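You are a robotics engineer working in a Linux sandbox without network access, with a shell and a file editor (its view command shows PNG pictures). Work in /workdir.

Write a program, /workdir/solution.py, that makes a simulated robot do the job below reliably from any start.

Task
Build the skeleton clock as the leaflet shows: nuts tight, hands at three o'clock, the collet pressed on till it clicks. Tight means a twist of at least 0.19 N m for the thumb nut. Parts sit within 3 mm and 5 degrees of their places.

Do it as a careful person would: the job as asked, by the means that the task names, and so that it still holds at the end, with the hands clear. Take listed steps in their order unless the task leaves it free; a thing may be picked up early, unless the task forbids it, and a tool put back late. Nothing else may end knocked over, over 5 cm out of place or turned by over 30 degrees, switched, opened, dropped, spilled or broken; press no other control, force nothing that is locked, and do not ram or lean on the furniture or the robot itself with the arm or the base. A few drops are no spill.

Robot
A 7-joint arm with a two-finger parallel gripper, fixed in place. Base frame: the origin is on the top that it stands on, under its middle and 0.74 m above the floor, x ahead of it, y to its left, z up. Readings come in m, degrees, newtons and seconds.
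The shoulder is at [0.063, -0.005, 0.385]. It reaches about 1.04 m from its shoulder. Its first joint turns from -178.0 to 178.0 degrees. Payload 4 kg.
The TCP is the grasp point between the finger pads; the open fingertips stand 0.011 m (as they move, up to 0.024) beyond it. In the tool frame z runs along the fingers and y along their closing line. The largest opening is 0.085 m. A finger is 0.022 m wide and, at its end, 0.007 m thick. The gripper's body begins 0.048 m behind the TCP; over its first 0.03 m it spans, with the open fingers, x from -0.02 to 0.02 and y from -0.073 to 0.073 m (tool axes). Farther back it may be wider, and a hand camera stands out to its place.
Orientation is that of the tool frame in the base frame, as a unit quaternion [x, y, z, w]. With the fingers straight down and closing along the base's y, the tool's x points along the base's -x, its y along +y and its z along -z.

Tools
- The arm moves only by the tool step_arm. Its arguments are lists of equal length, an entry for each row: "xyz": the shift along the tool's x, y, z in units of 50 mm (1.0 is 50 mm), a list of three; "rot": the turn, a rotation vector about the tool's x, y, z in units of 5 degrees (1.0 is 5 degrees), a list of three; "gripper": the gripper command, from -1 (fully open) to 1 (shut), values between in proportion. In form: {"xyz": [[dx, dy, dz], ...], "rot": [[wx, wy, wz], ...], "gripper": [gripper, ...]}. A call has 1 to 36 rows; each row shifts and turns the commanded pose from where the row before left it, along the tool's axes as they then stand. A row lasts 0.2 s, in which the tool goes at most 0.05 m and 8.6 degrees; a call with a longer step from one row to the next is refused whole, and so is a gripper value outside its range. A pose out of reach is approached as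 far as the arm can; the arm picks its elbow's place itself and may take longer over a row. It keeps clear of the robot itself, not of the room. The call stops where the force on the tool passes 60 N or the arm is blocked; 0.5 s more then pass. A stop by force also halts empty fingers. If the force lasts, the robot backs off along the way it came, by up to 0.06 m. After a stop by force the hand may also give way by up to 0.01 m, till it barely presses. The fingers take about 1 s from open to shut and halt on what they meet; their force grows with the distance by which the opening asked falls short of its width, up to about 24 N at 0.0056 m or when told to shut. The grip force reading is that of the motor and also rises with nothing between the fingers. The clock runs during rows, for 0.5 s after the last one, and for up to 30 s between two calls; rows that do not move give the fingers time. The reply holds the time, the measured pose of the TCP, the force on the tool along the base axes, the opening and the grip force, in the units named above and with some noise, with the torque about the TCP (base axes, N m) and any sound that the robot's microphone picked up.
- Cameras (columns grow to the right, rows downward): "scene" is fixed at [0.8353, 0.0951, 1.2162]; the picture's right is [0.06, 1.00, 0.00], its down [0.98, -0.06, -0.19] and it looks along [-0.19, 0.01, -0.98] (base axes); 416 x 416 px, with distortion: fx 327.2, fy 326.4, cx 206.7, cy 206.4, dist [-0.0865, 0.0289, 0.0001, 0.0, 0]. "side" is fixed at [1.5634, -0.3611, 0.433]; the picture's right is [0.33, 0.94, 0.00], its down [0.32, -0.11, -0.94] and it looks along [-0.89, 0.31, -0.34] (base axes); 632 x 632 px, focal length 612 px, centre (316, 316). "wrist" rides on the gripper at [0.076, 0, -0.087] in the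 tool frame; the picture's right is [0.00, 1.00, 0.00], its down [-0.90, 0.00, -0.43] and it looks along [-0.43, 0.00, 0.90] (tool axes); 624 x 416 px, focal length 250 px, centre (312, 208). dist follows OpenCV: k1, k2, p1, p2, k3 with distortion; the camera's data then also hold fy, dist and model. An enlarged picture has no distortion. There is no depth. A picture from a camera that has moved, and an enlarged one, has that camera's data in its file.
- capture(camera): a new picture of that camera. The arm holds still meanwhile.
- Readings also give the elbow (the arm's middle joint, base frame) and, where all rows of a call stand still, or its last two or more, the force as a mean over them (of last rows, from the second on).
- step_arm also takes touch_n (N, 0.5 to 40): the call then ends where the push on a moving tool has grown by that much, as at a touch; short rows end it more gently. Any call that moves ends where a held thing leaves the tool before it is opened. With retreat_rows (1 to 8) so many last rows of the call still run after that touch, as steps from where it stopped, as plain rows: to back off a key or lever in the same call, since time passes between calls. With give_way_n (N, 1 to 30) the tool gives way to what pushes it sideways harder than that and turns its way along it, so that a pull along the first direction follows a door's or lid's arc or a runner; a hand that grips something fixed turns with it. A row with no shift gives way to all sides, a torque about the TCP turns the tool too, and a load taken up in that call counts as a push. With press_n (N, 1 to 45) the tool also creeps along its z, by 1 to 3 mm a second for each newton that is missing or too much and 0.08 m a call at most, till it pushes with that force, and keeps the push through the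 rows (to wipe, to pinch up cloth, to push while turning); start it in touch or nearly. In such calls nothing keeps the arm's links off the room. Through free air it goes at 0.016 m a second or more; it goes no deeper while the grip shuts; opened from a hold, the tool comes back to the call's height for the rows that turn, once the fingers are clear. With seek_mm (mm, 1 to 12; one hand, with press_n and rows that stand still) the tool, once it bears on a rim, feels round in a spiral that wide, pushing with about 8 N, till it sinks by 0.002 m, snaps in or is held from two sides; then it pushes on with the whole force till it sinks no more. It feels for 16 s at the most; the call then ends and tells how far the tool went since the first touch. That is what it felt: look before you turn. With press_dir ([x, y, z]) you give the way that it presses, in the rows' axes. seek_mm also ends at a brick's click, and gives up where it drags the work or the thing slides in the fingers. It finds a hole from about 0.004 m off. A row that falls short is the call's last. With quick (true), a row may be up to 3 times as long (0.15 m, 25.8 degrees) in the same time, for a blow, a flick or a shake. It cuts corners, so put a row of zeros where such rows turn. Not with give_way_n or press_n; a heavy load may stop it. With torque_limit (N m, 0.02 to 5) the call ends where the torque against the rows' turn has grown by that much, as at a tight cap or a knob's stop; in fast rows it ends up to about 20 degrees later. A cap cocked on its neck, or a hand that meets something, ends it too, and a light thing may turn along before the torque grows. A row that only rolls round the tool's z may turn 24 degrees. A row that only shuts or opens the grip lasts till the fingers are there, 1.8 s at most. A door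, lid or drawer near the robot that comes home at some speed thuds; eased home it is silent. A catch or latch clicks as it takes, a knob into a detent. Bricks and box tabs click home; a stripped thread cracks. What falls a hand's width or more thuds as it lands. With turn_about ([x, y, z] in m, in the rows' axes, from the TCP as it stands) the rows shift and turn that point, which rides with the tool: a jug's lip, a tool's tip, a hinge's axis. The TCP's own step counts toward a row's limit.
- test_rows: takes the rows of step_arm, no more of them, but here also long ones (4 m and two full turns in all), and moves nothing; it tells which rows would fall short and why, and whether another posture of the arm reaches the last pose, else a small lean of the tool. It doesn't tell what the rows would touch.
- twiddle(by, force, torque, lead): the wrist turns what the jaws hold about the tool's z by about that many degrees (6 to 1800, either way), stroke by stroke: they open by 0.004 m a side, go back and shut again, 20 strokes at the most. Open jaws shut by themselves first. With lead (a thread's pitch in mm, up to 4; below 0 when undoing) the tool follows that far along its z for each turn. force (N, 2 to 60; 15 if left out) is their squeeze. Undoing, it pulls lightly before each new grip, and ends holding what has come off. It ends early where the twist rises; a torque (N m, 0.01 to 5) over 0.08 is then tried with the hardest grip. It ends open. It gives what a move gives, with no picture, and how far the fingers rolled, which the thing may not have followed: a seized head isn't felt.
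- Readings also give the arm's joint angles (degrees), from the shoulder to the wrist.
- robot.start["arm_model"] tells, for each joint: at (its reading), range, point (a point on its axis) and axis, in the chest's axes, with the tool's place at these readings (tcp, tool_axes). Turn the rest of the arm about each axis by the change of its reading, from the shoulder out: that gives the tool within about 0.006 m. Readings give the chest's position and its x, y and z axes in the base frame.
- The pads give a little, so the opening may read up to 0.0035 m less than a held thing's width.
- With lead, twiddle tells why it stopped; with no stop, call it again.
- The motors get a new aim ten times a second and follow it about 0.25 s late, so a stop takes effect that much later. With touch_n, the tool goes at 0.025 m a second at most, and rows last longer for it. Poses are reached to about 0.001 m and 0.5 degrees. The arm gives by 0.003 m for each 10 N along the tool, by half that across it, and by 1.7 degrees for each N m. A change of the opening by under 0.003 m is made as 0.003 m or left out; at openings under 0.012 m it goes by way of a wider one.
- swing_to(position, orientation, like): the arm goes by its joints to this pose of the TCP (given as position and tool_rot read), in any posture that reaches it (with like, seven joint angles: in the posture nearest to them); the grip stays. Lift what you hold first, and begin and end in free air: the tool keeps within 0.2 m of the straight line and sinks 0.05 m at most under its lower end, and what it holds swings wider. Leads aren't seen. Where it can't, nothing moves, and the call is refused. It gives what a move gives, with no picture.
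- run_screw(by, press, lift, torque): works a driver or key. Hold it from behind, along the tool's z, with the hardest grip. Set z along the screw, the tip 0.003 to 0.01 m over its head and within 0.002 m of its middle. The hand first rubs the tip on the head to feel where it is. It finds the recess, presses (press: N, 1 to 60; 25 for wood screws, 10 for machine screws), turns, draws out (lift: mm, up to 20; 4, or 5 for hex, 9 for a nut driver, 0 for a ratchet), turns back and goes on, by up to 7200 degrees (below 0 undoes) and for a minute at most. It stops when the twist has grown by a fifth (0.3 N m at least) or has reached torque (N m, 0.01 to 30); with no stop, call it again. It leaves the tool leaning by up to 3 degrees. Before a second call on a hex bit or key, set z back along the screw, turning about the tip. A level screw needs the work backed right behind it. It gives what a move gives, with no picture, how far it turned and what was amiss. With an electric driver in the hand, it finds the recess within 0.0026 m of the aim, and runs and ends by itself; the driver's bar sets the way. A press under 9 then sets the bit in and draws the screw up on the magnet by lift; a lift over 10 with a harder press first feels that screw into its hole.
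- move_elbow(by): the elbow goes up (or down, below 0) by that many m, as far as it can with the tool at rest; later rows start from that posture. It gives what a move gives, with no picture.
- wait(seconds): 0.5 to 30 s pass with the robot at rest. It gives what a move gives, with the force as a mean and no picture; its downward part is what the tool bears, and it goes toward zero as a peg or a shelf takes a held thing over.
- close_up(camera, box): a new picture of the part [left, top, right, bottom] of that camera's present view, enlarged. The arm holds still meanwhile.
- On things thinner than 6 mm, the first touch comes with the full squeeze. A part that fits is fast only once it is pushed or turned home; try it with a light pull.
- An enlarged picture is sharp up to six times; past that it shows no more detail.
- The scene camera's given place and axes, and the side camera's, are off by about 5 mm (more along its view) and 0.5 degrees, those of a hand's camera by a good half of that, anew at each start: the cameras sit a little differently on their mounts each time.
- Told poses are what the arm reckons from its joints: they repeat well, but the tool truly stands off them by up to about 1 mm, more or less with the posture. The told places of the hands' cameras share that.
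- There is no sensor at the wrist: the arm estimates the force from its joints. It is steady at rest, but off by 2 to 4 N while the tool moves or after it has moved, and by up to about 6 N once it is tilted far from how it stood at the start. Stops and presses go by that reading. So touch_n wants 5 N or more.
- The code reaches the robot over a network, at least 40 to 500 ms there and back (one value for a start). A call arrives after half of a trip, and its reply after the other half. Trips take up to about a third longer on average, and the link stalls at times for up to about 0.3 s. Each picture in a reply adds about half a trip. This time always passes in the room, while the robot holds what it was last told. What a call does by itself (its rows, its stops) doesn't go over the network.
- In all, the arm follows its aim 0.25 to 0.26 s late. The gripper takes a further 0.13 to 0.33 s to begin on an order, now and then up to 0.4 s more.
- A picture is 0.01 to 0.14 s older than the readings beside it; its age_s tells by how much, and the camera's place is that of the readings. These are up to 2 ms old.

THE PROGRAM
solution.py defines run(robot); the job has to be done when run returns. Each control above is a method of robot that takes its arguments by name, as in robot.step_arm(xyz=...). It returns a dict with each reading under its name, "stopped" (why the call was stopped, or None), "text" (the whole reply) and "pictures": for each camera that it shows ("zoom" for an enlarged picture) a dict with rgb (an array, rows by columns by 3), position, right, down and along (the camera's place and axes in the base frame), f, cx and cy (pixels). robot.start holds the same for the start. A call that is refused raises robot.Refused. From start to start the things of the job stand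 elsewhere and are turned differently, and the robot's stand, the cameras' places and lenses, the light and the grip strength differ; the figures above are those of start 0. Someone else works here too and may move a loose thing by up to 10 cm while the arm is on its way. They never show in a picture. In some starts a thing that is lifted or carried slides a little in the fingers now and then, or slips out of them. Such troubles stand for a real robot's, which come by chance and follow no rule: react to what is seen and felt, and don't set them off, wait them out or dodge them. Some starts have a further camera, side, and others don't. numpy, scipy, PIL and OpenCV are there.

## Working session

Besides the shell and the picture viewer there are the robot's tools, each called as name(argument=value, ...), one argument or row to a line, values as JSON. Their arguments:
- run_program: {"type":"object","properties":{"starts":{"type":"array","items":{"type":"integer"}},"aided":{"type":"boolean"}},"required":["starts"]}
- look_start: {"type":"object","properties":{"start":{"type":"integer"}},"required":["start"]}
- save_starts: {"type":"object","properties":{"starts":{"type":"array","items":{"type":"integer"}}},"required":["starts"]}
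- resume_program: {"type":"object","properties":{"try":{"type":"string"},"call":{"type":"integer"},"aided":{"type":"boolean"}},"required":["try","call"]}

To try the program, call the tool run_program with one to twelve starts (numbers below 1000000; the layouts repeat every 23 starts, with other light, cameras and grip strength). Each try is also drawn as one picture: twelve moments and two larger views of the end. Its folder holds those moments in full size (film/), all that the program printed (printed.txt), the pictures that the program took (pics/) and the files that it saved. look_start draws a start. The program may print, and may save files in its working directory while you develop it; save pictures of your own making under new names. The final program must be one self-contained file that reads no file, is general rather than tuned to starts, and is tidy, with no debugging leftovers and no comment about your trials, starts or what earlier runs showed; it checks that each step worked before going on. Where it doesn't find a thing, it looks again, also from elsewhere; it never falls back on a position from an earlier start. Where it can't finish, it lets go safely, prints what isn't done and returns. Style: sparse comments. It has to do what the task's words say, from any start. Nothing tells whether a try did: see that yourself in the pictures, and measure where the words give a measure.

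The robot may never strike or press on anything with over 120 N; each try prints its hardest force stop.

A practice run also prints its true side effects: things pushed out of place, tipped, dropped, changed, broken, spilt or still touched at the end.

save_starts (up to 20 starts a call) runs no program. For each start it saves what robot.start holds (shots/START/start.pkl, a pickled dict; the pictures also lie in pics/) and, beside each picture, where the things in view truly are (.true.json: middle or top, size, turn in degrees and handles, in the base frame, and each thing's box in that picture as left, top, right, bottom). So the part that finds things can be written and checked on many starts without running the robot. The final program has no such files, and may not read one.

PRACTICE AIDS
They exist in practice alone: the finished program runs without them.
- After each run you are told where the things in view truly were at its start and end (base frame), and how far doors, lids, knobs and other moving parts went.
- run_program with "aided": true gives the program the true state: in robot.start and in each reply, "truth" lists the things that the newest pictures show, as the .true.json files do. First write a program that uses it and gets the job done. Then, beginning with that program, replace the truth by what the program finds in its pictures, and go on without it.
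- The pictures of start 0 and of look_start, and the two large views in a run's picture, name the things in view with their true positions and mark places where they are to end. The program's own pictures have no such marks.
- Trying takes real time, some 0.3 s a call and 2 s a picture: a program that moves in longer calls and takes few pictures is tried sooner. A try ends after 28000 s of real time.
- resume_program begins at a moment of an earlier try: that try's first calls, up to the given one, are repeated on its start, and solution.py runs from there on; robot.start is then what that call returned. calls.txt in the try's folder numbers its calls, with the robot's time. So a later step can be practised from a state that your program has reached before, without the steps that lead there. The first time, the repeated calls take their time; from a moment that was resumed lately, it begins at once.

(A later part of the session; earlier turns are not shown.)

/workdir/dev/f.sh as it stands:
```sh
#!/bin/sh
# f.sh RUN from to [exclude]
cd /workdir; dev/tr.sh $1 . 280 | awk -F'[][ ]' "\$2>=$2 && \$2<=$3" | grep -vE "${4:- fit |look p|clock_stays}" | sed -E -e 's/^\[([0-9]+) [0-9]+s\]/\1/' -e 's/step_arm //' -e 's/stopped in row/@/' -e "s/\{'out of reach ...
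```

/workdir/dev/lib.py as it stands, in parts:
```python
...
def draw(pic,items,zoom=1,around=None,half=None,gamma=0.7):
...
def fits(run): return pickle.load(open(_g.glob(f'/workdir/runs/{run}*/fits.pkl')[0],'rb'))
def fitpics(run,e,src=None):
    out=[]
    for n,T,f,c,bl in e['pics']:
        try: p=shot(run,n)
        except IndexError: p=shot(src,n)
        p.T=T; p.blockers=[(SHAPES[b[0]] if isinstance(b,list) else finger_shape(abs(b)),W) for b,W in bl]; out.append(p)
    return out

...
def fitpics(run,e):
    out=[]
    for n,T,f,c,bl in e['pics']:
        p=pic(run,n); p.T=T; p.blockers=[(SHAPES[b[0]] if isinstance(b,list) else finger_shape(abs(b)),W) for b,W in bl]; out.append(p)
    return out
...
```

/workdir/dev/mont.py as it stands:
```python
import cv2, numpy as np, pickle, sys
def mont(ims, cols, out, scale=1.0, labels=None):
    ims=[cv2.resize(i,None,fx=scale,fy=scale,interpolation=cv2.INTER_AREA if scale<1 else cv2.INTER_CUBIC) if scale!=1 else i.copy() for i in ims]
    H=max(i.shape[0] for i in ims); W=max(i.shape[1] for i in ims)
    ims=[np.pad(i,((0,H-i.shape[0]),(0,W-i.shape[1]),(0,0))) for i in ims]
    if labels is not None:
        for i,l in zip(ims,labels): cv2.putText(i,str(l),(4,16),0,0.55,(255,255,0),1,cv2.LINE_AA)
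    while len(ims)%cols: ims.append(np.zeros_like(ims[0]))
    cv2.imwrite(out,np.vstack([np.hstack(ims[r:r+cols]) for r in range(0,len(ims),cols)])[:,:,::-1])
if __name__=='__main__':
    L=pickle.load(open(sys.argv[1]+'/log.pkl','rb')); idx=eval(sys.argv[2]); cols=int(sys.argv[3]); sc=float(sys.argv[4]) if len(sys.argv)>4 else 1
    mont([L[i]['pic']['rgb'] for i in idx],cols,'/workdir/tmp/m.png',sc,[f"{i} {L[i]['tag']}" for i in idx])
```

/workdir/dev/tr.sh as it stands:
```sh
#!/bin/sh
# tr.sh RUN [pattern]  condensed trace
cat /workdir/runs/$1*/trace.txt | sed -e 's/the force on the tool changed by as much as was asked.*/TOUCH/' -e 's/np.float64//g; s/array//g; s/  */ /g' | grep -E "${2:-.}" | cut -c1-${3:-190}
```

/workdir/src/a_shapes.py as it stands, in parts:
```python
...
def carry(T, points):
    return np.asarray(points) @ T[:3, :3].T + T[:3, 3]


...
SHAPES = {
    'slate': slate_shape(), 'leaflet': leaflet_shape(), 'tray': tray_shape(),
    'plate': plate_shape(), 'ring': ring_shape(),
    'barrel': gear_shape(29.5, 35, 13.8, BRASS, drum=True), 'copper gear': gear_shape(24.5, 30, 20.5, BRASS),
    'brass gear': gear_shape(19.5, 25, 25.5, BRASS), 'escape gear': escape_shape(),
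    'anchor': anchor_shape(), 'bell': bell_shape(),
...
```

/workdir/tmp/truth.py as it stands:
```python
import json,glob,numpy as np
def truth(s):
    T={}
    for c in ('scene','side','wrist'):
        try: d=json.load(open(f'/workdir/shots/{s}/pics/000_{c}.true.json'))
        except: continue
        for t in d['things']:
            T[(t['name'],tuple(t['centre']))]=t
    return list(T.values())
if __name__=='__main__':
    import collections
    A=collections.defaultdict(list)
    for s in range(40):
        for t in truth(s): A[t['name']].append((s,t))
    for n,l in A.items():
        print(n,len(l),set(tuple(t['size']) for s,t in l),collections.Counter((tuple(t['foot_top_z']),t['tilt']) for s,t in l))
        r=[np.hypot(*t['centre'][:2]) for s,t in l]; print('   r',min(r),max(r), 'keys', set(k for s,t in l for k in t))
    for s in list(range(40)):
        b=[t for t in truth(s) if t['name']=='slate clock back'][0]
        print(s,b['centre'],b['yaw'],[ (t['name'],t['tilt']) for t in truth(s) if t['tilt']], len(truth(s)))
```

```bash
cd /workdir; dev/f.sh 028_start26 128 137 'fit gauge|look p|clock_stays' 170; dev/f.sh 028_start26 165 173 'fit |look p|clock_stays' 170; echo; dev/f.sh 028_start44 145 152 'fit gauge|look p|clock_stays' 170; grep -h 'confirm copper\|confirm brass\|confirm escape\|confirm anchor' runs/02[78]*/trace.txt | grep -v 'fit ' | awk '{$1="";$2="";print}' | sort | cut -c1-70 | awk '{k=$2 $4; if(n[k]++<7)print}'
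```

```text
128 gauged copper gear [-0.4 -0. 0.5] [ 0.1 -0.2 0.3] 0.70 
129 3 [556.8 -25.2 164.1] F [-0.6 4.2 -0.5] w 12.2 [-5 42 -3 94 2 44 2] 
130 3 [556.7 -25.1 164. ] F [-0.1 3.6 -0.1] w 12.2 [-5 42 -3 95 3 44 2] 
131 3 [557.8 -25.1 164.8] F [-0.7 3.1 -1.8] w 12.2 [-5 42 -3 94 3 44 1] 
132 27 T [557.5 -24.9 69.5] F [-1. 2.8 0.8] w 12.2 [-4 52 -2 96 3 32 0] @ 27: TOUCH
133 3 T [557.5 -24.9 69.5] F [-2.2 2.9 5.1] w 12.2 [-4 52 -2 96 3 32 0] 
133 release at [-0.1 0.2 16.1]
134 1 [557.5 -25. 69.5] F [-0.8 2.8 0.3] w 18.9 [-4 52 -2 96 3 32 0] 
135 6 [557.2 -24.9 110.1] F [ 1.2 3.6 -1.3] w 18.9 [-4 47 -2 96 3 37 1] 
136 fit confirm copper gear #308 [556.8 -24.5 15. ] yaw 3.0 lean 0.3 moved [ 0.1 -0.1 -0.1] 0.3 score 0.72
136 fit confirm copper gear #309 [556.8 -24.4 14.9] yaw 2.9 lean 0.3 moved [ 0. -0.2 -0.1] 0.4 score 0.72
136 fit confirm copper gear #310 [557.5 -24.5 18.3] yaw 2.6 lean 1.2 moved [ 0.7 -0.3 -0.2] 1.4 score 0.85
136 fit confirm copper gear #311 [556.6 -24.3 22. ] yaw 3.3 lean 0.1 moved [-0.2 -0.1 -0. ] 0.2 score 0.35
136 confirm copper gear NOT [-0.8 -0.2 3.3] yaw -135.8 lean 1.3
136 STEP copper gear cpu 124
137 11 [ 492.8 -143.3 203.4] F [-2.1 4.2 -2.6] w 18.9 [-20 34 -2 101 1 45 12] 
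165 gauged copper gear [ 0.3 -0.4 -0.6] [-0.3 0.2 0.3] 0.88 
166 6 [556.9 -25.5 167. ] F [-0.8 3.2 0. ] w 12.2 [-7 42 -6 94 4 45 -2] 
167 gauged copper gear [-0.4 -0. 0.6] [-0.1 -0.3 -0.2] 0.71 
168 3 [556.9 -25.5 164.8] F [-1. 2.9 -1. ] w 12.2 [-7 42 -5 94 5 44 -3] 
169 27 T [557.6 -25. 69.9] F [-1.4 2.5 0.8] w 12.2 [-6 52 -4 96 5 32 -4] @ 27: TOUCH
170 3 T [557.6 -25. 69.9] F [-2.2 2.6 4.9] w 12.2 [-6 52 -4 96 5 32 -4] 
170 release at [-0.4 -0.6 16.3]
171 1 [557.6 -25. 69.8] F [-0.8 2.6 0.6] w 19.2 [-6 52 -4 96 5 32 -4] 
172 6 [557.8 -24.9 110.5] F [ 0.5 2.5 -1.5] w 19.2 [-6 47 -4 96 5 37 -4] 
173 confirm copper gear NOT [-1.2 -1.2 3.2] yaw -119.9 lean 0.3
173 STEP copper gear cpu 146

145 gauged copper gear [-0.4 -0.1 0.3] [-0.1 0. -0.3] 0.67 
146 3 [ 565.2 -178.4 165.2] F [0.1 0.5 0.1] w 11.5 [-20 45 1 86 -1 49 -17] 
147 3 [ 565.3 -178.4 165.2] F [0.1 0.7 0.1] w 11.5 [-19 45 1 86 -1 49 -17] 
148 3 [ 565.5 -179.5 164.9] F [ 0.1 0.9 -0.1] w 11.5 [-19 45 1 86 -1 48 -17] 
149 27 T [ 565.4 -179.1 70.5] F [0.5 0.6 2.1] w 11.5 [-19 54 1 88 -1 37 -17] 
149 release at [ 0. -0.7 16.3]
150 1 [ 565.4 -179.3 70.1] F [1.5 0.4 1.6] w 19.2 [-19 54 1 88 -1 37 -17] 
151 6 [ 565.2 -179.1 112.5] F [0. 0.2 0. ] w 19.2 [-19 50 1 88 -1 42 -17] 
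152 fit confirm copper gear #308 [ 565.4 -179.4 16.1] yaw 20.3 lean 0.2 moved [-0.2 0.3 -0. ] 0.5 score 0.68
152 fit confirm copper gear #309 [ 565.3 -179.3 15.8] yaw 20.3 lean 0.3 moved [ 0.3 0. -0. ] 0.4 score 0.67
152 fit confirm copper gear #310 [ 566.9 -180.2 19. ] yaw 20.1 lean 0.9 moved [ 1.8 -0.9 -0.3] 0.9 score 0.83
152 fit confirm copper gear #311 [ 565. -179.1 22.8] yaw 23.5 lean 0.2 moved [-0. 0.2 0. ] 3.4 score 0.34
152 confirm copper gear NOT [ 0.5 -1.9 3.2] yaw -29.9 lean 0.9
152 STEP copper gear cpu 125
  confirm anchor OK [ 0.2 -0.1 -0.8] yaw -0.1 lean 0.3
  confirm anchor OK [ 0.2 -0.2 -0.7] yaw -0.4 lean 0.2
  confirm anchor OK [ 0.2 -0.8 0.1] yaw 0.1 lean 0.5
  confirm anchor OK [ 0.2 -0.9 0.5] yaw 0.2 lean 0.2
  confirm anchor OK [ 0.5 0.3 -0.7] yaw -1.2 lean 0.2
  confirm anchor OK [-0. -0.6 -0.7] yaw 0.3 lean 0.2
  confirm anchor OK [-0. -0.6 0.4] yaw 0.1 lean 0.2
  confirm anchor OK [-0.2 0.1 0.5] yaw 0.2 lean 0.2
  confirm anchor OK [-0.3 -0.3 0.5] yaw -0.1 lean 0.3
  confirm anchor OK [-0.3 0.2 0.1] yaw -0.1 lean 0.5
  confirm anchor OK [-0.5 -0. -0.1] yaw -0.2 lean 0.3
  confirm anchor OK [0.7 0.3 0.3] yaw -0.4 lean 0.3
  confirm brass gear OK [ 0.1 -0.2 0.5] yaw -29.8 lean 0.1
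  confirm brass gear OK [ 0.1 0.1 -0.1] yaw 150.0 lean 0.1
  confirm brass gear OK [ 0.4 -0.4 -0.1] yaw 150.4 lean 0.1
  confirm brass gear OK [-0. 0.1 0.2] yaw -29.5 lean 0.2
  confirm brass gear OK [-0.1 -0.1 0.1] yaw 60.2 lean 0.1
  confirm brass gear OK [-0.3 -0. 0.6] yaw -30.2 lean 0.3
  confirm brass gear OK [-0.3 -0.1 0.3] yaw -45.1 lean 0.1
  confirm copper gear NOT [ 0.3 -1.6 3.2] yaw -30.1 lean 0.7
  confirm copper gear NOT [ 0.5 -1.9 3.2] yaw -29.9 lean 0.9
  confirm copper gear NOT [ 0.6 -1.7 3.2] yaw -30.0 lean 0.6
  confirm copper gear NOT [ 0.7 -1.6 3.2] yaw -30.1 lean 0.9
  confirm copper gear NOT [-0.3 -1. 3.3] yaw -120.2 lean 1.1
  confirm copper gear NOT [-0.4 -0.6 3.3] yaw -75.0 lean 1.2
  confirm copper gear NOT [-0.6 -0.9 3.3] yaw -89.9 lean 0.8
  confirm copper gear OK [ 0.1 -0.2 0.6] yaw -30.0 lean 0.2
  confirm copper gear OK [ 0.2 -0.2 -0.1] yaw 104.8 lean 0.1
  confirm copper gear OK [ 0.4 -0.1 0.7] yaw 180.0 lean 0.3
  confirm copper gear OK [ 0.7 -0.2 0. ] yaw 149.8 lean 0.0
  confirm copper gear OK [-0.1 -0.2 0.4] yaw -104.9 lean 0.1
  confirm copper gear OK [-0.1 -0.6 0.2] yaw 150.0 lean 0.2
  confirm copper gear OK [-0.2 -0.3 0.4] yaw -14.3 lean 0.3
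  confirm escape gear NOT [-3.5 1.8 -1.9] yaw -1.0 lean 0.3
  confirm escape gear OK [ 0. -0.1 -0.3] yaw 166.0 lean 0.4
  confirm escape gear OK [ 0.3 -0.2 -0.7] yaw -179.8 lean 0.3
  confirm escape gear OK [ 0.3 -0.5 -0.7] yaw 121.6 lean 0.2
  confirm escape gear OK [ 0.5 0. -1. ] yaw 165.7 lean 0.5
  confirm escape gear OK [-0.1 -0.7 -0.3] yaw -120.0 lean 0.4
  confirm escape gear OK [-0.2 -0.1 -0.7] yaw -74.6 lean 0.4
  confirm escape gear OK [-0.2 0. -1. ] yaw -15.0 lean 0.2
```

```bash
cd /workdir; grep 'fit triangulate copper' runs/028_start26/trace.txt | head -3 | cut -c1-150; grep -h 'fit confirm copper' runs/028_start59/trace.txt runs/028_start70/trace.txt | cut -c1-150; python3 - <<'E'
exec(open('/workdir/dev/lib.py').read())
sh=SHAPES['copper gear']; ims=[]
for run,i in (('028_start26',308),('028_start26',310),('028_start44',308)):
    e=fits(run)[i]; p=fitpics(run,e)[0]; ims.append(draw(p,[(sh,e['T'])],490,carry(e['T'],sh.middle),42))
mont(ims,3,'/workdir/tmp/m.png',1,['seat','+3.2','44 seat'])
E
```

```text
[120 264s] fit triangulate copper gear #298 [419.4  88.4   8. ] yaw 2.1 lean 0.3 moved [-0.1 -0.1 -0. ] 0.4 score 1.02 1.04
[120 264s] fit triangulate copper gear #299 [419.4  88.5   7.9] yaw 2.1 lean 0.0 moved [ 0.   0.1 -0. ] 0.1 score 1.02 1.04
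[154 346s] fit triangulate copper gear #341 [557.  -24.6  15.2] yaw 3.1 lean 0.5 moved [ 0.   0.  -0.2] 0.5 score 0.87 0.91 0.90
[174 386s] fit confirm copper gear #416 [540.7 -59.2  15.9] yaw -59.9 lean 0.1 moved [ 0.2  0.2 -0.1] 0.3 score 0.84
[174 386s] fit confirm copper gear #417 [540.4 -59.   15.6] yaw -59.9 lean 0.1 moved [-0.3  0.   0.1] 0.3 score 0.84
[174 386s] fit confirm copper gear #418 [540.8 -59.3  18.9] yaw -59.0 lean 0.2 moved [ 0.2 -0.3 -0.1] 1.1 score 0.47
[174 386s] fit confirm copper gear #419 [541.2 -59.2  22.4] yaw -58.8 lean 0.3 moved [ 0.6 -0.2 -0.1] 1.4 score 0.18
[144 277s] fit confirm copper gear #332 [497.3 -59.6  15.4] yaw 23.0 lean 0.1 moved [-0.1  0.4 -0. ] 0.4 score 0.91
[144 277s] fit confirm copper gear #333 [497.3 -59.6  15.5] yaw 23.0 lean 0.1 moved [-0.2  0.5 -0. ] 0.4 score 0.92
[144 277s] fit confirm copper gear #334 [498.1 -59.7  18.8] yaw 23.0 lean 0.8 moved [ 0.6  0.4 -0.2] 0.9 score 0.88
[144 277s] fit confirm copper gear #335 [498.1 -60.   22.4] yaw 18.5 lean 0.2 moved [ 0.6  0.1 -0.1] 4.2 score 0.52
```

View /workdir/tmp/m.png

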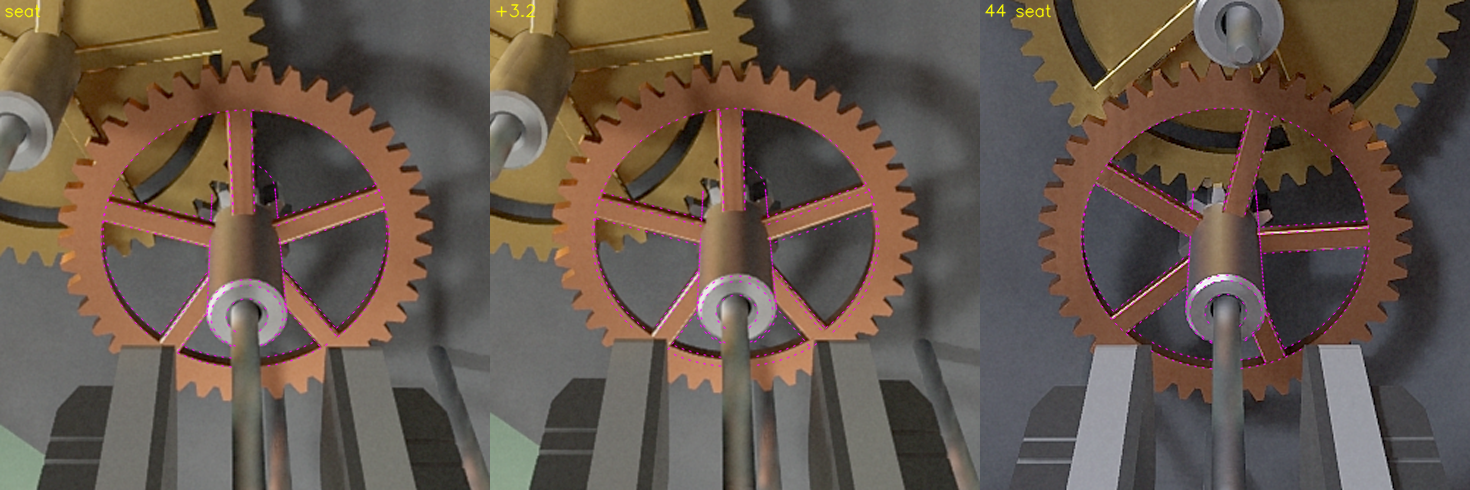

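```bash
cd /workdir; dev/f.sh 028_start56 258 364 'fit |look p|clock_stays|gauged' 175 | grep -vE "^[0-9]+ [13] \[" 
```

```text
258 confirm bell OK [-0.1 -0.1 0.3] yaw -15.3 lean 0.3
258 STEP nut cpu 166
259 10 [ 333.2 -145.6 118.7] F [0.7 1.4 0.5] w 60.3 [-29 34 -1 132 2 14 16] 
260 identified 0s nut [ 332.6 -231. 9. ] lean 0 1.00 1
260 grasp 2.6s cost 7.6 [-40.3 357.3 35.8 15. 0. -0. ] -> [-15.1 416.8 94.3 -4.5 0. -0. ] hold at [-0. -0. -4.5] 
261 9 [ 332.6 -230.6 69.7] F [ 0.5 -0.5 1.1] w 45.2 [-40 44 1 124 -1 12 16] 
262 grasp 2.9s cost 8.3 [-40.4 357.4 35.2 15. 0. -0. ] -> [-15.1 416.8 94.3 -4.6 0. -0. ] hold at [ 0. -0. -4.5] 
266 5 T [ 331.7 -230.9 35.1] F [1.2 0.2 0.7] w 32.3 [-41 50 0 124 -1 6 17] 
270 13 [ 377.2 -202.1 156.3] F [ 0.6 -1.2 0.2] w 0.0 [-32 32 1 119 -1 29 10] @ 5: the held thing left the tool; the commanded pose is now the measured one {'heard': 'thud', 's
270 SOUND thud
270 SETBACK the nut slipped out
270 STEP nut cpu 172
271 7 [ 356.6 -187.1 119.2] F [-0.1 0.5 0.4] w 60.3 [-33 36 -1 125 2 19 17] 
272 identified 0s nut [ 352.9 -273.7 9. ] lean 0 1.00 1
272 grasp 3.1s cost 7.6 [-43.1 400.9 35.8 15. 0. -0. ] -> [-15.1 416.8 94.3 -7.2 0. -0. ] hold at [ 0. -0. -4.5] 
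273 9 [ 352.4 -273.5 70.2] F [-0.1 0.2 0.2] w 45.2 [-43 46 1 116 -2 18 17] 
274 grasp 3.0s cost 8.1 [-43.1 401. 35.3 15. 0. -0. ] -> [-15.1 416.8 94.3 -7.3 0. -0. ] hold at [ 0. 0. -4.5] 
277 5 T [ 352.4 -273.1 34.9] F [ 0.4 -0.5 1.2] w 32.3 [-43 51 1 116 -2 14 17] 
280 13 [ 462.9 -108.9 155.9] F [-0.1 0.2 0.1] w 24.8 [-14 35 2 111 -2 34 -5] 
282 7 [ 463.1 -108.6 111.9] F [0.7 1. 0.4] w 24.8 [-14 41 2 111 -2 28 -5] 
287 5 T [ 461.9 -108.5 100.2] F [-1.3 1.2 3.5] w 24.8 [-14 42 2 113 -2 25 -5] 
288 twiddle 0 {'by': 1800, 'force': 15, 'torque': 0.25, 'lead': 1.0} [ 461.9 -108.3 98.1] F [0.5 0.1 0.5] w 37.7 [ 19 54 53 114 -61 46 -162] {'fingers rolled': 930.0, 'strokes
289 move_elbow 0 {'by': 0.2} [ 462. -108.3 98.3] F [0.7 0.7 0.4] w 37.7 [ 12 48 39 114 -50 37 -172] OOR 'row 1'}
290 twiddle 0 {'by': 1800, 'force': 15, 'torque': 0.25, 'lead': 1.0} [ 461.6 -108.1 96.1] F [0.1 0.2 0.2] w 37.7 [ 18 53 51 114 -62 44 -162] {'fingers rolled': 720.0, 'strokes
291 move_elbow 0 {'by': 0.2} [ 461.8 -108.2 96.2] F [0.6 0. 0. ] w 37.7 [ 8 47 34 114 -47 33 -174] OOR 'row 1'}
292 twiddle 0 {'by': 1800, 'force': 15, 'torque': 0.25, 'lead': 1.0} [ 461.9 -108.8 94.7] F [ 0.1 -0.2 -1.1] w 37.7 [ 15 52 46 114 -58 42 -152] {'fingers rolled': 557.0, 'stro
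293 move_elbow 0 {'by': 0.2} [ 461.8 -108.8 95. ] F [-0.5 0.6 -1. ] w 37.7 [ 2 45 25 113 -38 30 -170] OOR 'row 1'}
294 twiddle 0 {'by': 1800, 'force': 15, 'torque': 0.25, 'lead': 1.0} [ 462.1 -108.9 95. ] F [0.4 0.3 0. ] w 37.7 [-23 44 -11 112 19 25 -52] the twist at the wrist rose to the 
295 twiddle 0 {'by': 45, 'force': 15, 'torque': 0.32, 'lead': 1.0} [ 461.6 -108.6 95.1] F [ 1. -0.2 0. ] w 37.7 [-16 43 -1 113 2 24 -54] {'fingers rolled': 45.0, 'strokes': 2}
295 release at [-58.1 90.3 68.3]
296 5 [ 461.5 -108.8 128.1] F [ 0.6 -0.6 0.7] w 37.7 [-16 39 -1 112 2 29 -54] 
297 confirm nut OK [-0.3 -0.2 0.2] yaw -90.1 lean 0.3
297 STEP nut cpu 182
298 11 [ 483.2 -240. 119.2] F [-0.3 0. 0.3] w 59.6 [-36 46 -9 98 11 37 -20] 
299 identified 0s nut [ 441.2 -315.5 9. ] lean 0 0.98 1
299 grasp 2.1s cost 7.2 [-39.6 494.9 35.8 -15. 0. -0. ] -> [ -2.3 476.2 94.3 -1.6 0. -0. ] hold at [-0. -0. -4.5] 
300 9 [ 440.9 -314.9 69.7] F [0.6 0.2 1. ] w 44.8 [-44 52 -6 97 9 32 -22] 
301 grasp 2.4s cost 7.8 [-39.6 494.8 35.3 -15. 0. -0. ] -> [ -2.3 476.2 94.3 -1.6 0. -0. ] hold at [ 0. 0. -4.5] 
306 5 T [ 440.6 -316. 35.6] F [-0.5 0.7 0.8] w 31.6 [-44 56 -6 96 9 28 -22] 
310 16 [ 491.9 -226.7 156.9] F [ 0.9 -0.3 -0.7] w 0.0 [-35 42 -12 97 12 42 -21] @ 6: the held thing left the tool; the commanded pose is now the measured one {'heard': 'thud',
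310 SOUND thud
310 SETBACK the nut slipped out
310 STEP nut cpu 187
311 8 [ 466.8 -302.5 119.5] F [-0.6 -0.2 0.2] w 60.1 [-42 48 -8 93 10 40 -18] 
312 identified 0s nut [ 416. -373.3 9. ] lean 0 0.87 1
312 grasp 1.5s cost 7.2 [-46.4 515.8 35.8 -0. 0. -0. ] -> [ -2.3 476.2 94.3 6.6 0. -0. ] hold at [ 0. -0. -4.5] 
313 9 [ 415.8 -372.5 70. ] F [0.7 1.5 0.2] w 45.2 [-51 54 -8 92 11 35 -9] 
314 grasp 2.3s cost 7.5 [-46.3 516. 35.4 -0. 0. -0. ] -> [ -2.3 476.2 94.3 6.6 0. -0. ] hold at [-0. -0. -4.5] 
316 4 T [ 416.3 -372.5 35. ] F [ 0.3 -0.6 -0.2] w 32.1 [-51 58 -8 92 13 32 -10] 
320 18 [ 416. -373.2 66. ] F [ 0. -0.3 -0.2] w 0.0 [-52 54 -9 91 12 36 -10] @ 1: the held thing left the tool; the commanded pose is now the measured one {'stopped in row 1': 
320 SETBACK the nut slipped out
320 STEP nut cpu 191
321 9 [ 438.9 -294.8 110. ] F [-0.5 -1.5 -0.1] w 59.6 [-46 47 -13 99 16 36 -3] 
322 SETBACK the nut is not where it was
323 7 [ 439.1 -294.8 189.7] F [-0.2 0.4 0.6] w 59.6 [-48 39 -15 96 13 47 -1] 
324 discover 5s fallen nut:0.94/164@470,-280 
325 8 [ 408.1 -341.2 122.3] F [-0.5 -0.2 1.4] w 59.6 [-52 46 -12 98 14 38 -2] 
327 10 [ 504.8 -201.2 114.2] F [-0.7 -1. 0.3] w 59.6 [-31 47 -10 98 13 37 -21] 
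328 identified 3s nut [ 469.4 -280.4 9. ] lean 0 0.95 2
328 grasp 2.1s cost 7.2 [-34.4 496.2 35.8 -0. 0. -0. ] -> [ -2.3 476.2 94.3 3.6 0. -0. ] hold at [-0. 0. -4.5] 
329 9 [ 469.1 -279.8 69.8] F [-0.9 0.6 0.5] w 44.8 [-40 52 -10 96 14 33 -12] 
330 grasp 2.0s cost 7.3 [-34.4 496.3 35.6 -0. 0. -0. ] -> [ -2.3 476.2 94.3 3.6 0. -0. ] hold at [-0. -0. -4.5] 
332 5 T [ 469.3 -279.8 35.7] F [0.3 0.3 1.7] w 31.6 [-40 56 -8 96 15 29 -12] 
335 15 [535.3 -19.3 157.3] F [-0.9 -0.6 -0.4] w 24.8 [-16 42 -20 99 20 42 -14] 
337 8 [535.2 -19. 112.8] F [ 0.6 -0.9 0.4] w 24.8 [-14 48 -18 98 21 39 -14] 
341 5 T [535.9 -18.5 100.8] F [-1.2 -0.8 4.3] w 24.8 [-13 48 -17 100 22 36 -16] 
342 twiddle 0 {'by': 1800, 'force': 15, 'torque': 0.25, 'lead': 1.0} [535.3 -18.9 97.5] F [ 0.4 0.1 -0.2] w 37.7 [ 26 55 47 102 -54 48 -161] {'fingers rolled': 930.0, 'strokes
343 move_elbow 0 {'by': 0.2} [535.4 -18.4 98.1] F [0. 0.4 0.1] w 37.7 [ 16 50 30 102 -37 39 -174] OOR 'row 1'}
344 twiddle 0 {'by': 1800, 'force': 15, 'torque': 0.25, 'lead': 1.0} [535.7 -18.8 96.3] F [ 0.3 -1.4 0.4] w 37.7 [ 26 55 46 102 -54 48 -162] {'fingers rolled': 720.0, 'strokes
345 move_elbow 0 {'by': 0.2} [535.7 -18.7 96.4] F [ 0.4 0.2 -0.5] w 37.7 [ 18 50 32 102 -40 40 -173] OOR 'row 1'}
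346 twiddle 0 {'by': 1800, 'force': 15, 'torque': 0.25, 'lead': 1.0} [535.3 -18.4 94.8] F [ 0.1 0. -0.6] w 37.7 [ 7 48 15 101 -21 34 -70] the twist at the wrist rose to the to
347 twiddle 0 {'by': 45, 'force': 15, 'torque': 0.32, 'lead': 1.0} [535.4 -18.7 94.5] F [-0.8 -0.3 -0.2] w 37.7 [ 17 50 30 102 -39 38 -104] {'fingers rolled': 45.0, 'strokes':
347 release at [58.6 89.8 67.5]
348 5 [535.1 -18. 127.9] F [-0.6 -1.4 -0.8] w 37.7 [ 18 46 33 102 -36 42 -106] 
349 confirm nut OK [-0. -0.1 -0.5] yaw -155.6 lean 0.4
349 STEP nut cpu 209
350 move_elbow 0 {'by': 0.2} [535.4 -18.4 128.4] F [-0.5 -1.1 0.1] w 37.7 [ 9 44 17 101 -20 38 -120] OOR 'row 1'}
351 18 [ 445.6 -149.2 118.8] F [ 0.8 -0.3 0.9] w 60.3 [-26 40 -6 113 7 28 -48] 
352 identified 0s nut [ 359.7 -200.9 9. ] lean 0 1.05 1
352 grasp 2.8s cost 7.7 [-33.8 360.8 35.8 -15. 0. -0. ] -> [-22.1 576.1 94.4 -6.1 0. -0. ] hold at [ 0. 0. -4.5] 
353 10 [ 358.9 -200.6 69.6] F [ 0.1 -0.6 0.9] w 44.4 [-38 45 -6 123 17 13 -32] 
354 grasp 3.7s cost 41.0 [-33.7 357.4 34.8 -30.2 15. -0. ] -> [-68.6 557.4 28.4 -0. 15. -0. ] hold at [-3. 0. -3.] ASIDE
355 8 [ 353.1 -190.2 68.8] F [ 0.8 -0.6 -0.8] w 44.4 [-14 46 15 138 5 -14 -45] 
360 5 T [ 357.1 -197.5 34.5] F [0.3 0.9 0. ] w 31.6 [-15 52 14 136 4 -19 -46] 
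363 18 [ 261.1 -517.8 99.4] F [0.3 0.2 0.5] w 0.0 [-75 48 -9 101 23 17 -20] @ 14: the held thing left the tool; the commanded pose is now the measured one {'stopped in row 14'
363 SETBACK the nut slipped out
363 STEP nut cpu 216
364 9 [ 343.7 -420.7 119.5] F [-0.3 0.8 0.5] w 60.1 [-68 49 -20 93 22 42 -8] 
```

```bash
cd /workdir; grep -h 'gauged' runs/028_start56/trace.txt | cut -d' ' -f1,3-30 | tr -s ' ' | tr '\n' ';' | cut -c1-2600; echo; dev/f.sh 028_start56 266 270 'fit |look p|clock_stays' 330;  dev/f.sh 028_start56 316 320 'fit |look p|clock_stays' 200; grep -E '^ *(26[6-9]|270|31[6-9]|320)\b' runs/028_start56/calls.txt | cut -c1-250
```

```text
[44 gauged pillar [0.1 0.2 0.3] [ 0.2 0.2 -0. ] 0.95 ;[46 gauged pillar [ 0.3 -0. -0.4] [-0. -0.3 0. ] 0.96 ;[66 gauged pillar [-0. 0.1 0.2] [ 0.1 0.1 -0. ] 0.94 ;[68 gauged pillar [ 0.2 0. -0.3] [-0.1 -0.2 -0. ] 0.96 ;[87 gauged pillar [-0.2 0.1 -0.1] [ 0.2 0.2 -0. ] 0.89 ;[89 gauged pillar [ 0.2 0.1 -0.2] [ 0.1 -0.3 0. ] 0.92 ;[107 gauged pillar [-0.1 0.2 0.3] [ 0.6 0.2 -0.1] 0.95 ;[109 gauged pillar [ 0. -0. -0.] [-0.1 -0.1 0. ] 0.96 ;[127 gauged barrel [ 0.2 0.3 -0.2] [ 0.6 -0.1 0.2] 0.79 ;[129 gauged barrel [-0.1 -0.1 0. ] [-0.3 0.2 0.4] 0.79 ;[146 gauged copper gear [ 0.7 0.1 -0. ] [ 0.3 -0.7 0.3] 0.79 ;[148 gauged copper gear [-0.5 0.1 0.2] [ 0.2 0.2 -0.1] 0.84 ;[164 gauged brass gear [0.4 0.3 0.1] [ 0.6 -0.2 -0.1] 0.60 ;[166 gauged brass gear [-0.4 -0.1 -0. ] [-0.1 -0. 0.1] 0.76 ;[183 gauged escape gear [-0.2 0.3 0.4] [0.3 0.5 0. ] 0.48 ;[185 gauged escape gear [-0.4 -0.2 0. ] [-0.2 -0.1 -0. ] 0.36 ;[202 gauged anchor [0.1 0.3 0.3] [ 0.2 -0. -0. ] 0.54 ;[204 gauged anchor [-0. -0.1 0.2] [-0.2 0. -0.4] 0.48 ;[225 gauged plate [-0. 0. 0.1] [-0.3 1.7 -0.1] 0.94 ;[227 gauged plate [0.2 0.2 0.6] [0.4 1.2 0.1] 0.96 ;[249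 gauged bell [-0. 0.3 0. ] [ 0.1 1.5 -0. ] 0.69 ;[251 gauged bell [ 0.4 -0.2 -0.6] [ 0.1 -0.5 -0. ] 0.76 ;[281 gauged nut [-0.3 0.1 0.9] [ 0.1 1.2 -0. ] 0.87 ;[283 gauged nut [-0.1 -0. -0.1] [ 0.2 -1.3 -0. ] 0.71 ;[336 gauged nut [-0.3 0.1 0.5] [-0.1 1.7 0. ] 0.91 ;[338 gauged nut [-0.1 -0. -0.1] [ 0.3 -1.2 -0. ] 0.72 ;[373 gauged nut [-0.3 0.2 0.3] [ 0. 1.8 -0. ] 0.70 ;[375 gauged nut [-0.2 -0.1 0.1] [-0.1 -0.6 0. ] 0.65 ;[397 gauged nut [-0.2 0.1 -0.1] [ 0. 1.2 -0. ] 0.61 ;[399 gauged nut [-0. 0. 0.1] [ 0.3 -0.8 -0. ] 0.65 ;[468 gauged nut [0.6 0.8 2.1] [-1.6 -7.3 1.9] 0.87 SLID ;

266 5 T [ 331.7 -230.9 35.1] F [1.2 0.2 0.7] w 32.3 [-41 50 0 124 -1 6 17] 
267 3 [ 331.7 -230.9 35.2] F [1.2 0.3 1. ] w 32.3 [-41 50 0 124 -1 6 17] 
268 1 [ 332.3 -231.6 35.1] F [1.1 0.2 0.5] w 24.8 [-40 50 0 124 -1 7 16] 
269 3 [ 331.9 -230.8 57.4] F [ 0.6 -0.1 -0.8] w 24.8 [-40 46 0 124 -1 10 16] 
270 13 [ 377.2 -202.1 156.3] F [ 0.6 -1.2 0.2] w 0.0 [-32 32 1 119 -1 29 10] @ 5: the held thing left the tool; the commanded pose is now the measured one {'heard': 'thud', 'stopped in row 5': 'the held thing left the tool; the commanded pose is now t
270 SOUND thud
270 SETBACK the nut slipped out
270 STEP nut cpu 172
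316 4 T [ 416.3 -372.5 35. ] F [ 0.3 -0.6 -0.2] w 32.1 [-51 58 -8 92 13 32 -10] 
317 3 [ 415.4 -373.1 35.1] F [ 0. -0.3 -0.5] w 32.1 [-52 58 -8 92 13 32 -10] 
318 1 [ 415.5 -373. 35.2] F [ 0. -0.5 0.9] w 24.8 [-52 58 -8 91 13 32 -10] 
319 3 [ 415.9 -373.1 57.9] F [ 0.9 -0.4 -0.4] w 23.7 [-52 55 -9 91 12 35 -10] 
320 18 [ 416. -373.2 66. ] F [ 0. -0.3 -0.2] w 0.0 [-52 54 -9 91 12 36 -10] @ 1: the held thing left the tool; the commanded pose is now the measured one {'stopped in row 1': 'the held thing left the 
320 SETBACK the nut slipped out
320 STEP nut cpu 191
266 540.7 s step_arm
267 541.9 s step_arm
268 543.4 s step_arm
269 544.6 s step_arm
270 546.3 s step_arm
316 853.5 s step_arm
317 854.8 s step_arm
318 856.3 s step_arm
319 857.5 s step_arm
320 858.3 s step_arm
```

```bash
cd /workdir; dev/f.sh 028_start44 414 420 'fit |look p|clock_stays|gauged' 175;  dev/f.sh 028_start44 444 462 'fit |look p|clock_stays|gauged' 175; dev/f.sh 028_start44 489 520 'fit |look p|clock_stays|gauged' 175 | grep -vE "^[0-9]+ [13] \["
```

```text
414 confirm nut OK [-0. 0.1 1. ] yaw 101.6 lean 1.1
414 STEP nut cpu 255
415 move_elbow 0 {'by': 0.2} [ 458.5 -165.9 129.5] F [ 0. 1.6 -1.8] w 37.6 [ -2 42 30 111 -35 35 -174] OOR 'row 1'}
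416 23 [ 463.7 -177. 129.3] F [ 0. -0.1 -3.2] w 60.8 [ 20 92 105 110 -87 104 -175] OOR 'row 7 (row 7: joint 7 at its end (1 is at the shoulder); short by 0.003 m and 7.0 degre
417 move_elbow 0 {'by': 0.2} [ 463.5 -177.1 129.5] F [-0.4 1.4 -1.7] w 60.8 [ 20 91 104 110 -87 103 -175] OOR 'row 1'}
418 27 [ 461.3 -178.1 320.1] F [0.8 0.9 0.4] w 60.8 [ 17 75 122 97 -69 117 -175] OOR 'row 6 (row 6: joint 6, 7 at its end (1 is at the shoulder); short by 0.024 m and 0.0 degr
419 move_elbow 0 {'by': 0.2} [ 461.5 -177.9 319.7] F [0.6 0.9 0.5] w 60.8 [ 17 75 122 97 -70 117 -175] OOR 'row 1'}
420 swing_to 0 {'position': [0.5543484260876487, -0.21730079066737093, 0.38], 'like': [-23.72885529723315, 35, 0, 60, 0, 85, 0], 'orientation': [0.9786368193335209, -0.2055966
444 confirm nut OK [-0.1 -0.1 1.4] yaw 130.2 lean 0.2
444 STEP nut cpu 264
445 move_elbow 0 {'by': 0.2} [533.6 -77.5 130.5] F [-0.1 1.7 0.1] w 37.6 [ 3 44 20 101 -23 38 -170] OOR 'row 1'}
446 36 [ 545.8 -126.8 150.3] F [-1.4 0.4 -1.8] w 60.8 [ 24 91 107 96 -89 107 -175] OOR 'row 13 (row 13: joint 7 at its end (1 is at the shoulder); short by 0.004 m and 3.0 deg
447 25 [ 545.9 -126.7 150.3] F [-0.9 0.4 -2.2] w 60.8 [ 24 91 107 96 -89 107 -175] OOR 'row 1 (row 1: joint 7 at its end (1 is at the shoulder); short by 0.005 m and 4.0 degre
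448 move_elbow 0 {'by': 0.2} [ 546.1 -126.5 150.5] F [-0.3 1.1 -1.1] w 60.8 [ 25 87 103 96 -86 102 -175] OOR 'row 1'}
449 27 [ 544.5 -127.4 294. ] F [-0.8 2.1 -2.6] w 60.8 [ 22 79 118 88 -79 117 -176] OOR 'row 4 (row 4: joint 6, 7 at its end (1 is at the shoulder); short by 0.01 m and 0.0 deg
450 move_elbow 0 {'by': 0.2} [ 544.5 -127.3 293.6] F [-0.9 1.9 -2.8] w 60.8 [ 22 79 118 88 -79 117 -176] OOR 'row 1'}
451 36 [ 543.1 -127.9 293.3] F [-1.3 2. -2.8] w 60.8 [ 22 79 118 88 -79 117 -175] OOR 'row 2 (row 2: joint 6, 7 at its end (1 is at the shoulder); short by 0.004 m and 4.0 deg
452 17 [ 542.4 -128.1 293.2] F [ 0.6 0.6 -1.9] w 60.8 [ 22 79 118 89 -79 117 -175] OOR 'row 1 (row 1: joint 6, 7 at its end (1 is at the shoulder); short by 0.006 m and 4.0 de
452 SETBACK the arm did not get there
453 move_elbow 0 {'by': 0.2} [ 542.4 -128.1 293.1] F [ 0.6 0.7 -1.9] w 60.8 [ 22 79 118 88 -79 117 -175] OOR 'row 1'}
454 35 [ 541.6 -129.5 293.2] F [ 0.9 0.4 -1.4] w 60.8 [ 22 79 118 89 -79 117 -176] OOR 'row 2 (row 2: joint 6, 7 at its end (1 is at the shoulder); short by 0.005 m and 4.0 de
455 move_elbow 0 {'by': 0.2} [ 541.7 -129.4 293.2] F [ 0.8 0.4 -1.3] w 60.8 [ 22 79 118 89 -79 117 -176] OOR 'row 1'}
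456 24 [ 539.8 -129.9 311.4] F [0.7 1.9 0.6] w 60.8 [ 22 77 119 87 -78 118 -175] OOR 'row 1 (row 1: joint 6, 7 at its end (1 is at the shoulder); short by 0.01 m and 0.0 degre
457 move_elbow 0 {'by': 0.2} [ 539.8 -129.8 311.3] F [0.5 1.7 0.6] w 60.5 [ 22 77 119 87 -78 118 -175] OOR 'row 1'}
458 swing_to 0 {'position': [0.5813625557363598, -0.1406452469017387, 0.38], 'like': [-15.097012146065838, 35, 0, 60, 0, 85, 0], 'orientation': [0.9913340038368986, -0.1313654
459 15 [ 472.1 -302.2 188.5] F [0.8 2.1 0.5] w 60.8 [-38 41 -3 90 2 49 21] 
460 discover 0s fallen MISSING ['nut']
461 9 [ 413.9 -229.6 119.1] F [ 1.1 0.8 -2.3] w 60.8 [-35 40 -2 111 3 28 18] 
462 identified 0s nut [ 410.4 -315.7 9. ] lean 0 0.98 1
462 grasp 2.0s cost 7.0 [-42. 471.7 35.8 15. 0. -0. ] -> [-27.5 596.3 94.5 5.5 0.1 0.1] hold at [-0. 0. -4.5] 
489 confirm nut OK [0. 0.4 0.7] yaw 123.8 lean 0.5
489 STEP nut cpu 272
490 move_elbow 0 {'by': 0.2} [ 589.4 -275.6 130.4] F [ 0. 1.9 -0.2] w 37.6 [ -17 56 22 73 -23 55 -170] OOR 'row 1'}
491 36 [ 519.3 -284.1 447.6] F [ 0.3 -0.2 -0.7] w 37.6 [ -2 56 104 57 -66 118 -175] OOR 'row 16 (row 16: joint 6, 7 at its end (1 is at the shoulder); short by 0.008 m and 5.0
492 22 [ 518.1 -286. 447.6] F [ 1.2 1.2 -1.4] w 37.6 [ -2 56 104 57 -66 117 -176] OOR 'row 1 (row 1: joint 6, 7 at its end (1 is at the shoulder); short by 0.007 m and 4.0 deg
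493 move_elbow 0 {'by': 0.2} [ 518.1 -286. 447.7] F [ 1.3 1.3 -1.4] w 37.6 [ -2 56 104 57 -66 117 -176] OOR 'row 1'}
494 26 [ 517.1 -286.1 446.6] F [ 0. 1.1 -1.3] w 37.6 [ -2 56 104 58 -66 117 -176] OOR 'row 2 (row 2: joint 6, 7 at its end (1 is at the shoulder); short by 0.001 m and 7.0 deg
495 move_elbow 0 {'by': 0.2} [ 517.1 -286.1 446.5] F [ 0.1 1.1 -1.2] w 37.6 [ -2 56 104 58 -66 117 -176] OOR 'row 1'}
496 swing_to 0 {'position': [0.5177939535960294, -0.28639953919466504, 0.38], 'like': [-32.030425004044154, 35, 0, 60, 0, 85, 0], 'orientation': [0.9611884780659274, -0.275892
497 16 [ 198.5 -196.2 450.4] F [ 1.4 0.4 -0.5] w 37.6 [-17 -13 29 108 7 83 -10] 
506 overview p506
506 discover 0s MISSING ['nut']
506 discover 4s fallen nut:0.88/73@269,-414 
507 19 [ 335.5 -359. 126.6] F [-0.4 -1.3 1.1] w 60.8 [-35 44 27 106 -30 37 16] 
509 10 [ 187.8 -437.5 121.8] F [ 0.1 -1.1 -0.1] w 60.8 [-57 44 25 105 -30 37 38] 
510 identified 4s nut [ 269.3 -417.4 13.6] lean 76 0.87 2
510 grasp 1.7s cost 122.5 [-63.6 460.5 35.1 18.1 0. -0. ] -> [-72.3 580. 32.8 -90.1 0. 0. ] hold at [-0. 0. -4.5] ASIDE
511 9 [ 265.2 -412.3 77.4] F [ 1.2 1.1 -0.5] w 44.8 [-52 49 18 104 -28 31 42] 
512 grasp 1.9s cost 120.8 [-63.7 461. 36.3 18.2 0. -0. ] -> [-72.3 580. 32.8 -90.1 0. -0. ] hold at [ 0. 0. -4.5] ASIDE
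515 6 T [ 264.5 -413.4 44.3] F [0.3 0.9 1. ] w 31.7 [-53 53 16 104 -29 27 44] @ 6: TOUCH
516 2 [ 264.7 -413.1 60.2] F [ 1.1 1.5 -1.4] w 31.7 [-53 51 17 104 -28 29 43] 
516 SETBACK the fingers met something beside the nut
516 STEP nut cpu 286
517 9 [ 300.2 -334.2 120.4] F [ 1.1 -0.4 0.7] w 60.8 [-43 40 17 114 -22 29 42] 
519 9 [ 196.8 -428.5 116.5] F [0.1 1.6 2.1] w 60.8 [-57 44 24 106 -29 35 37] 
520 identified 2s nut [ 275. -403.6 -10.3] lean 77 0.94 2
520 SETBACK no way to take the nut
520 STEP nut cpu 297
```

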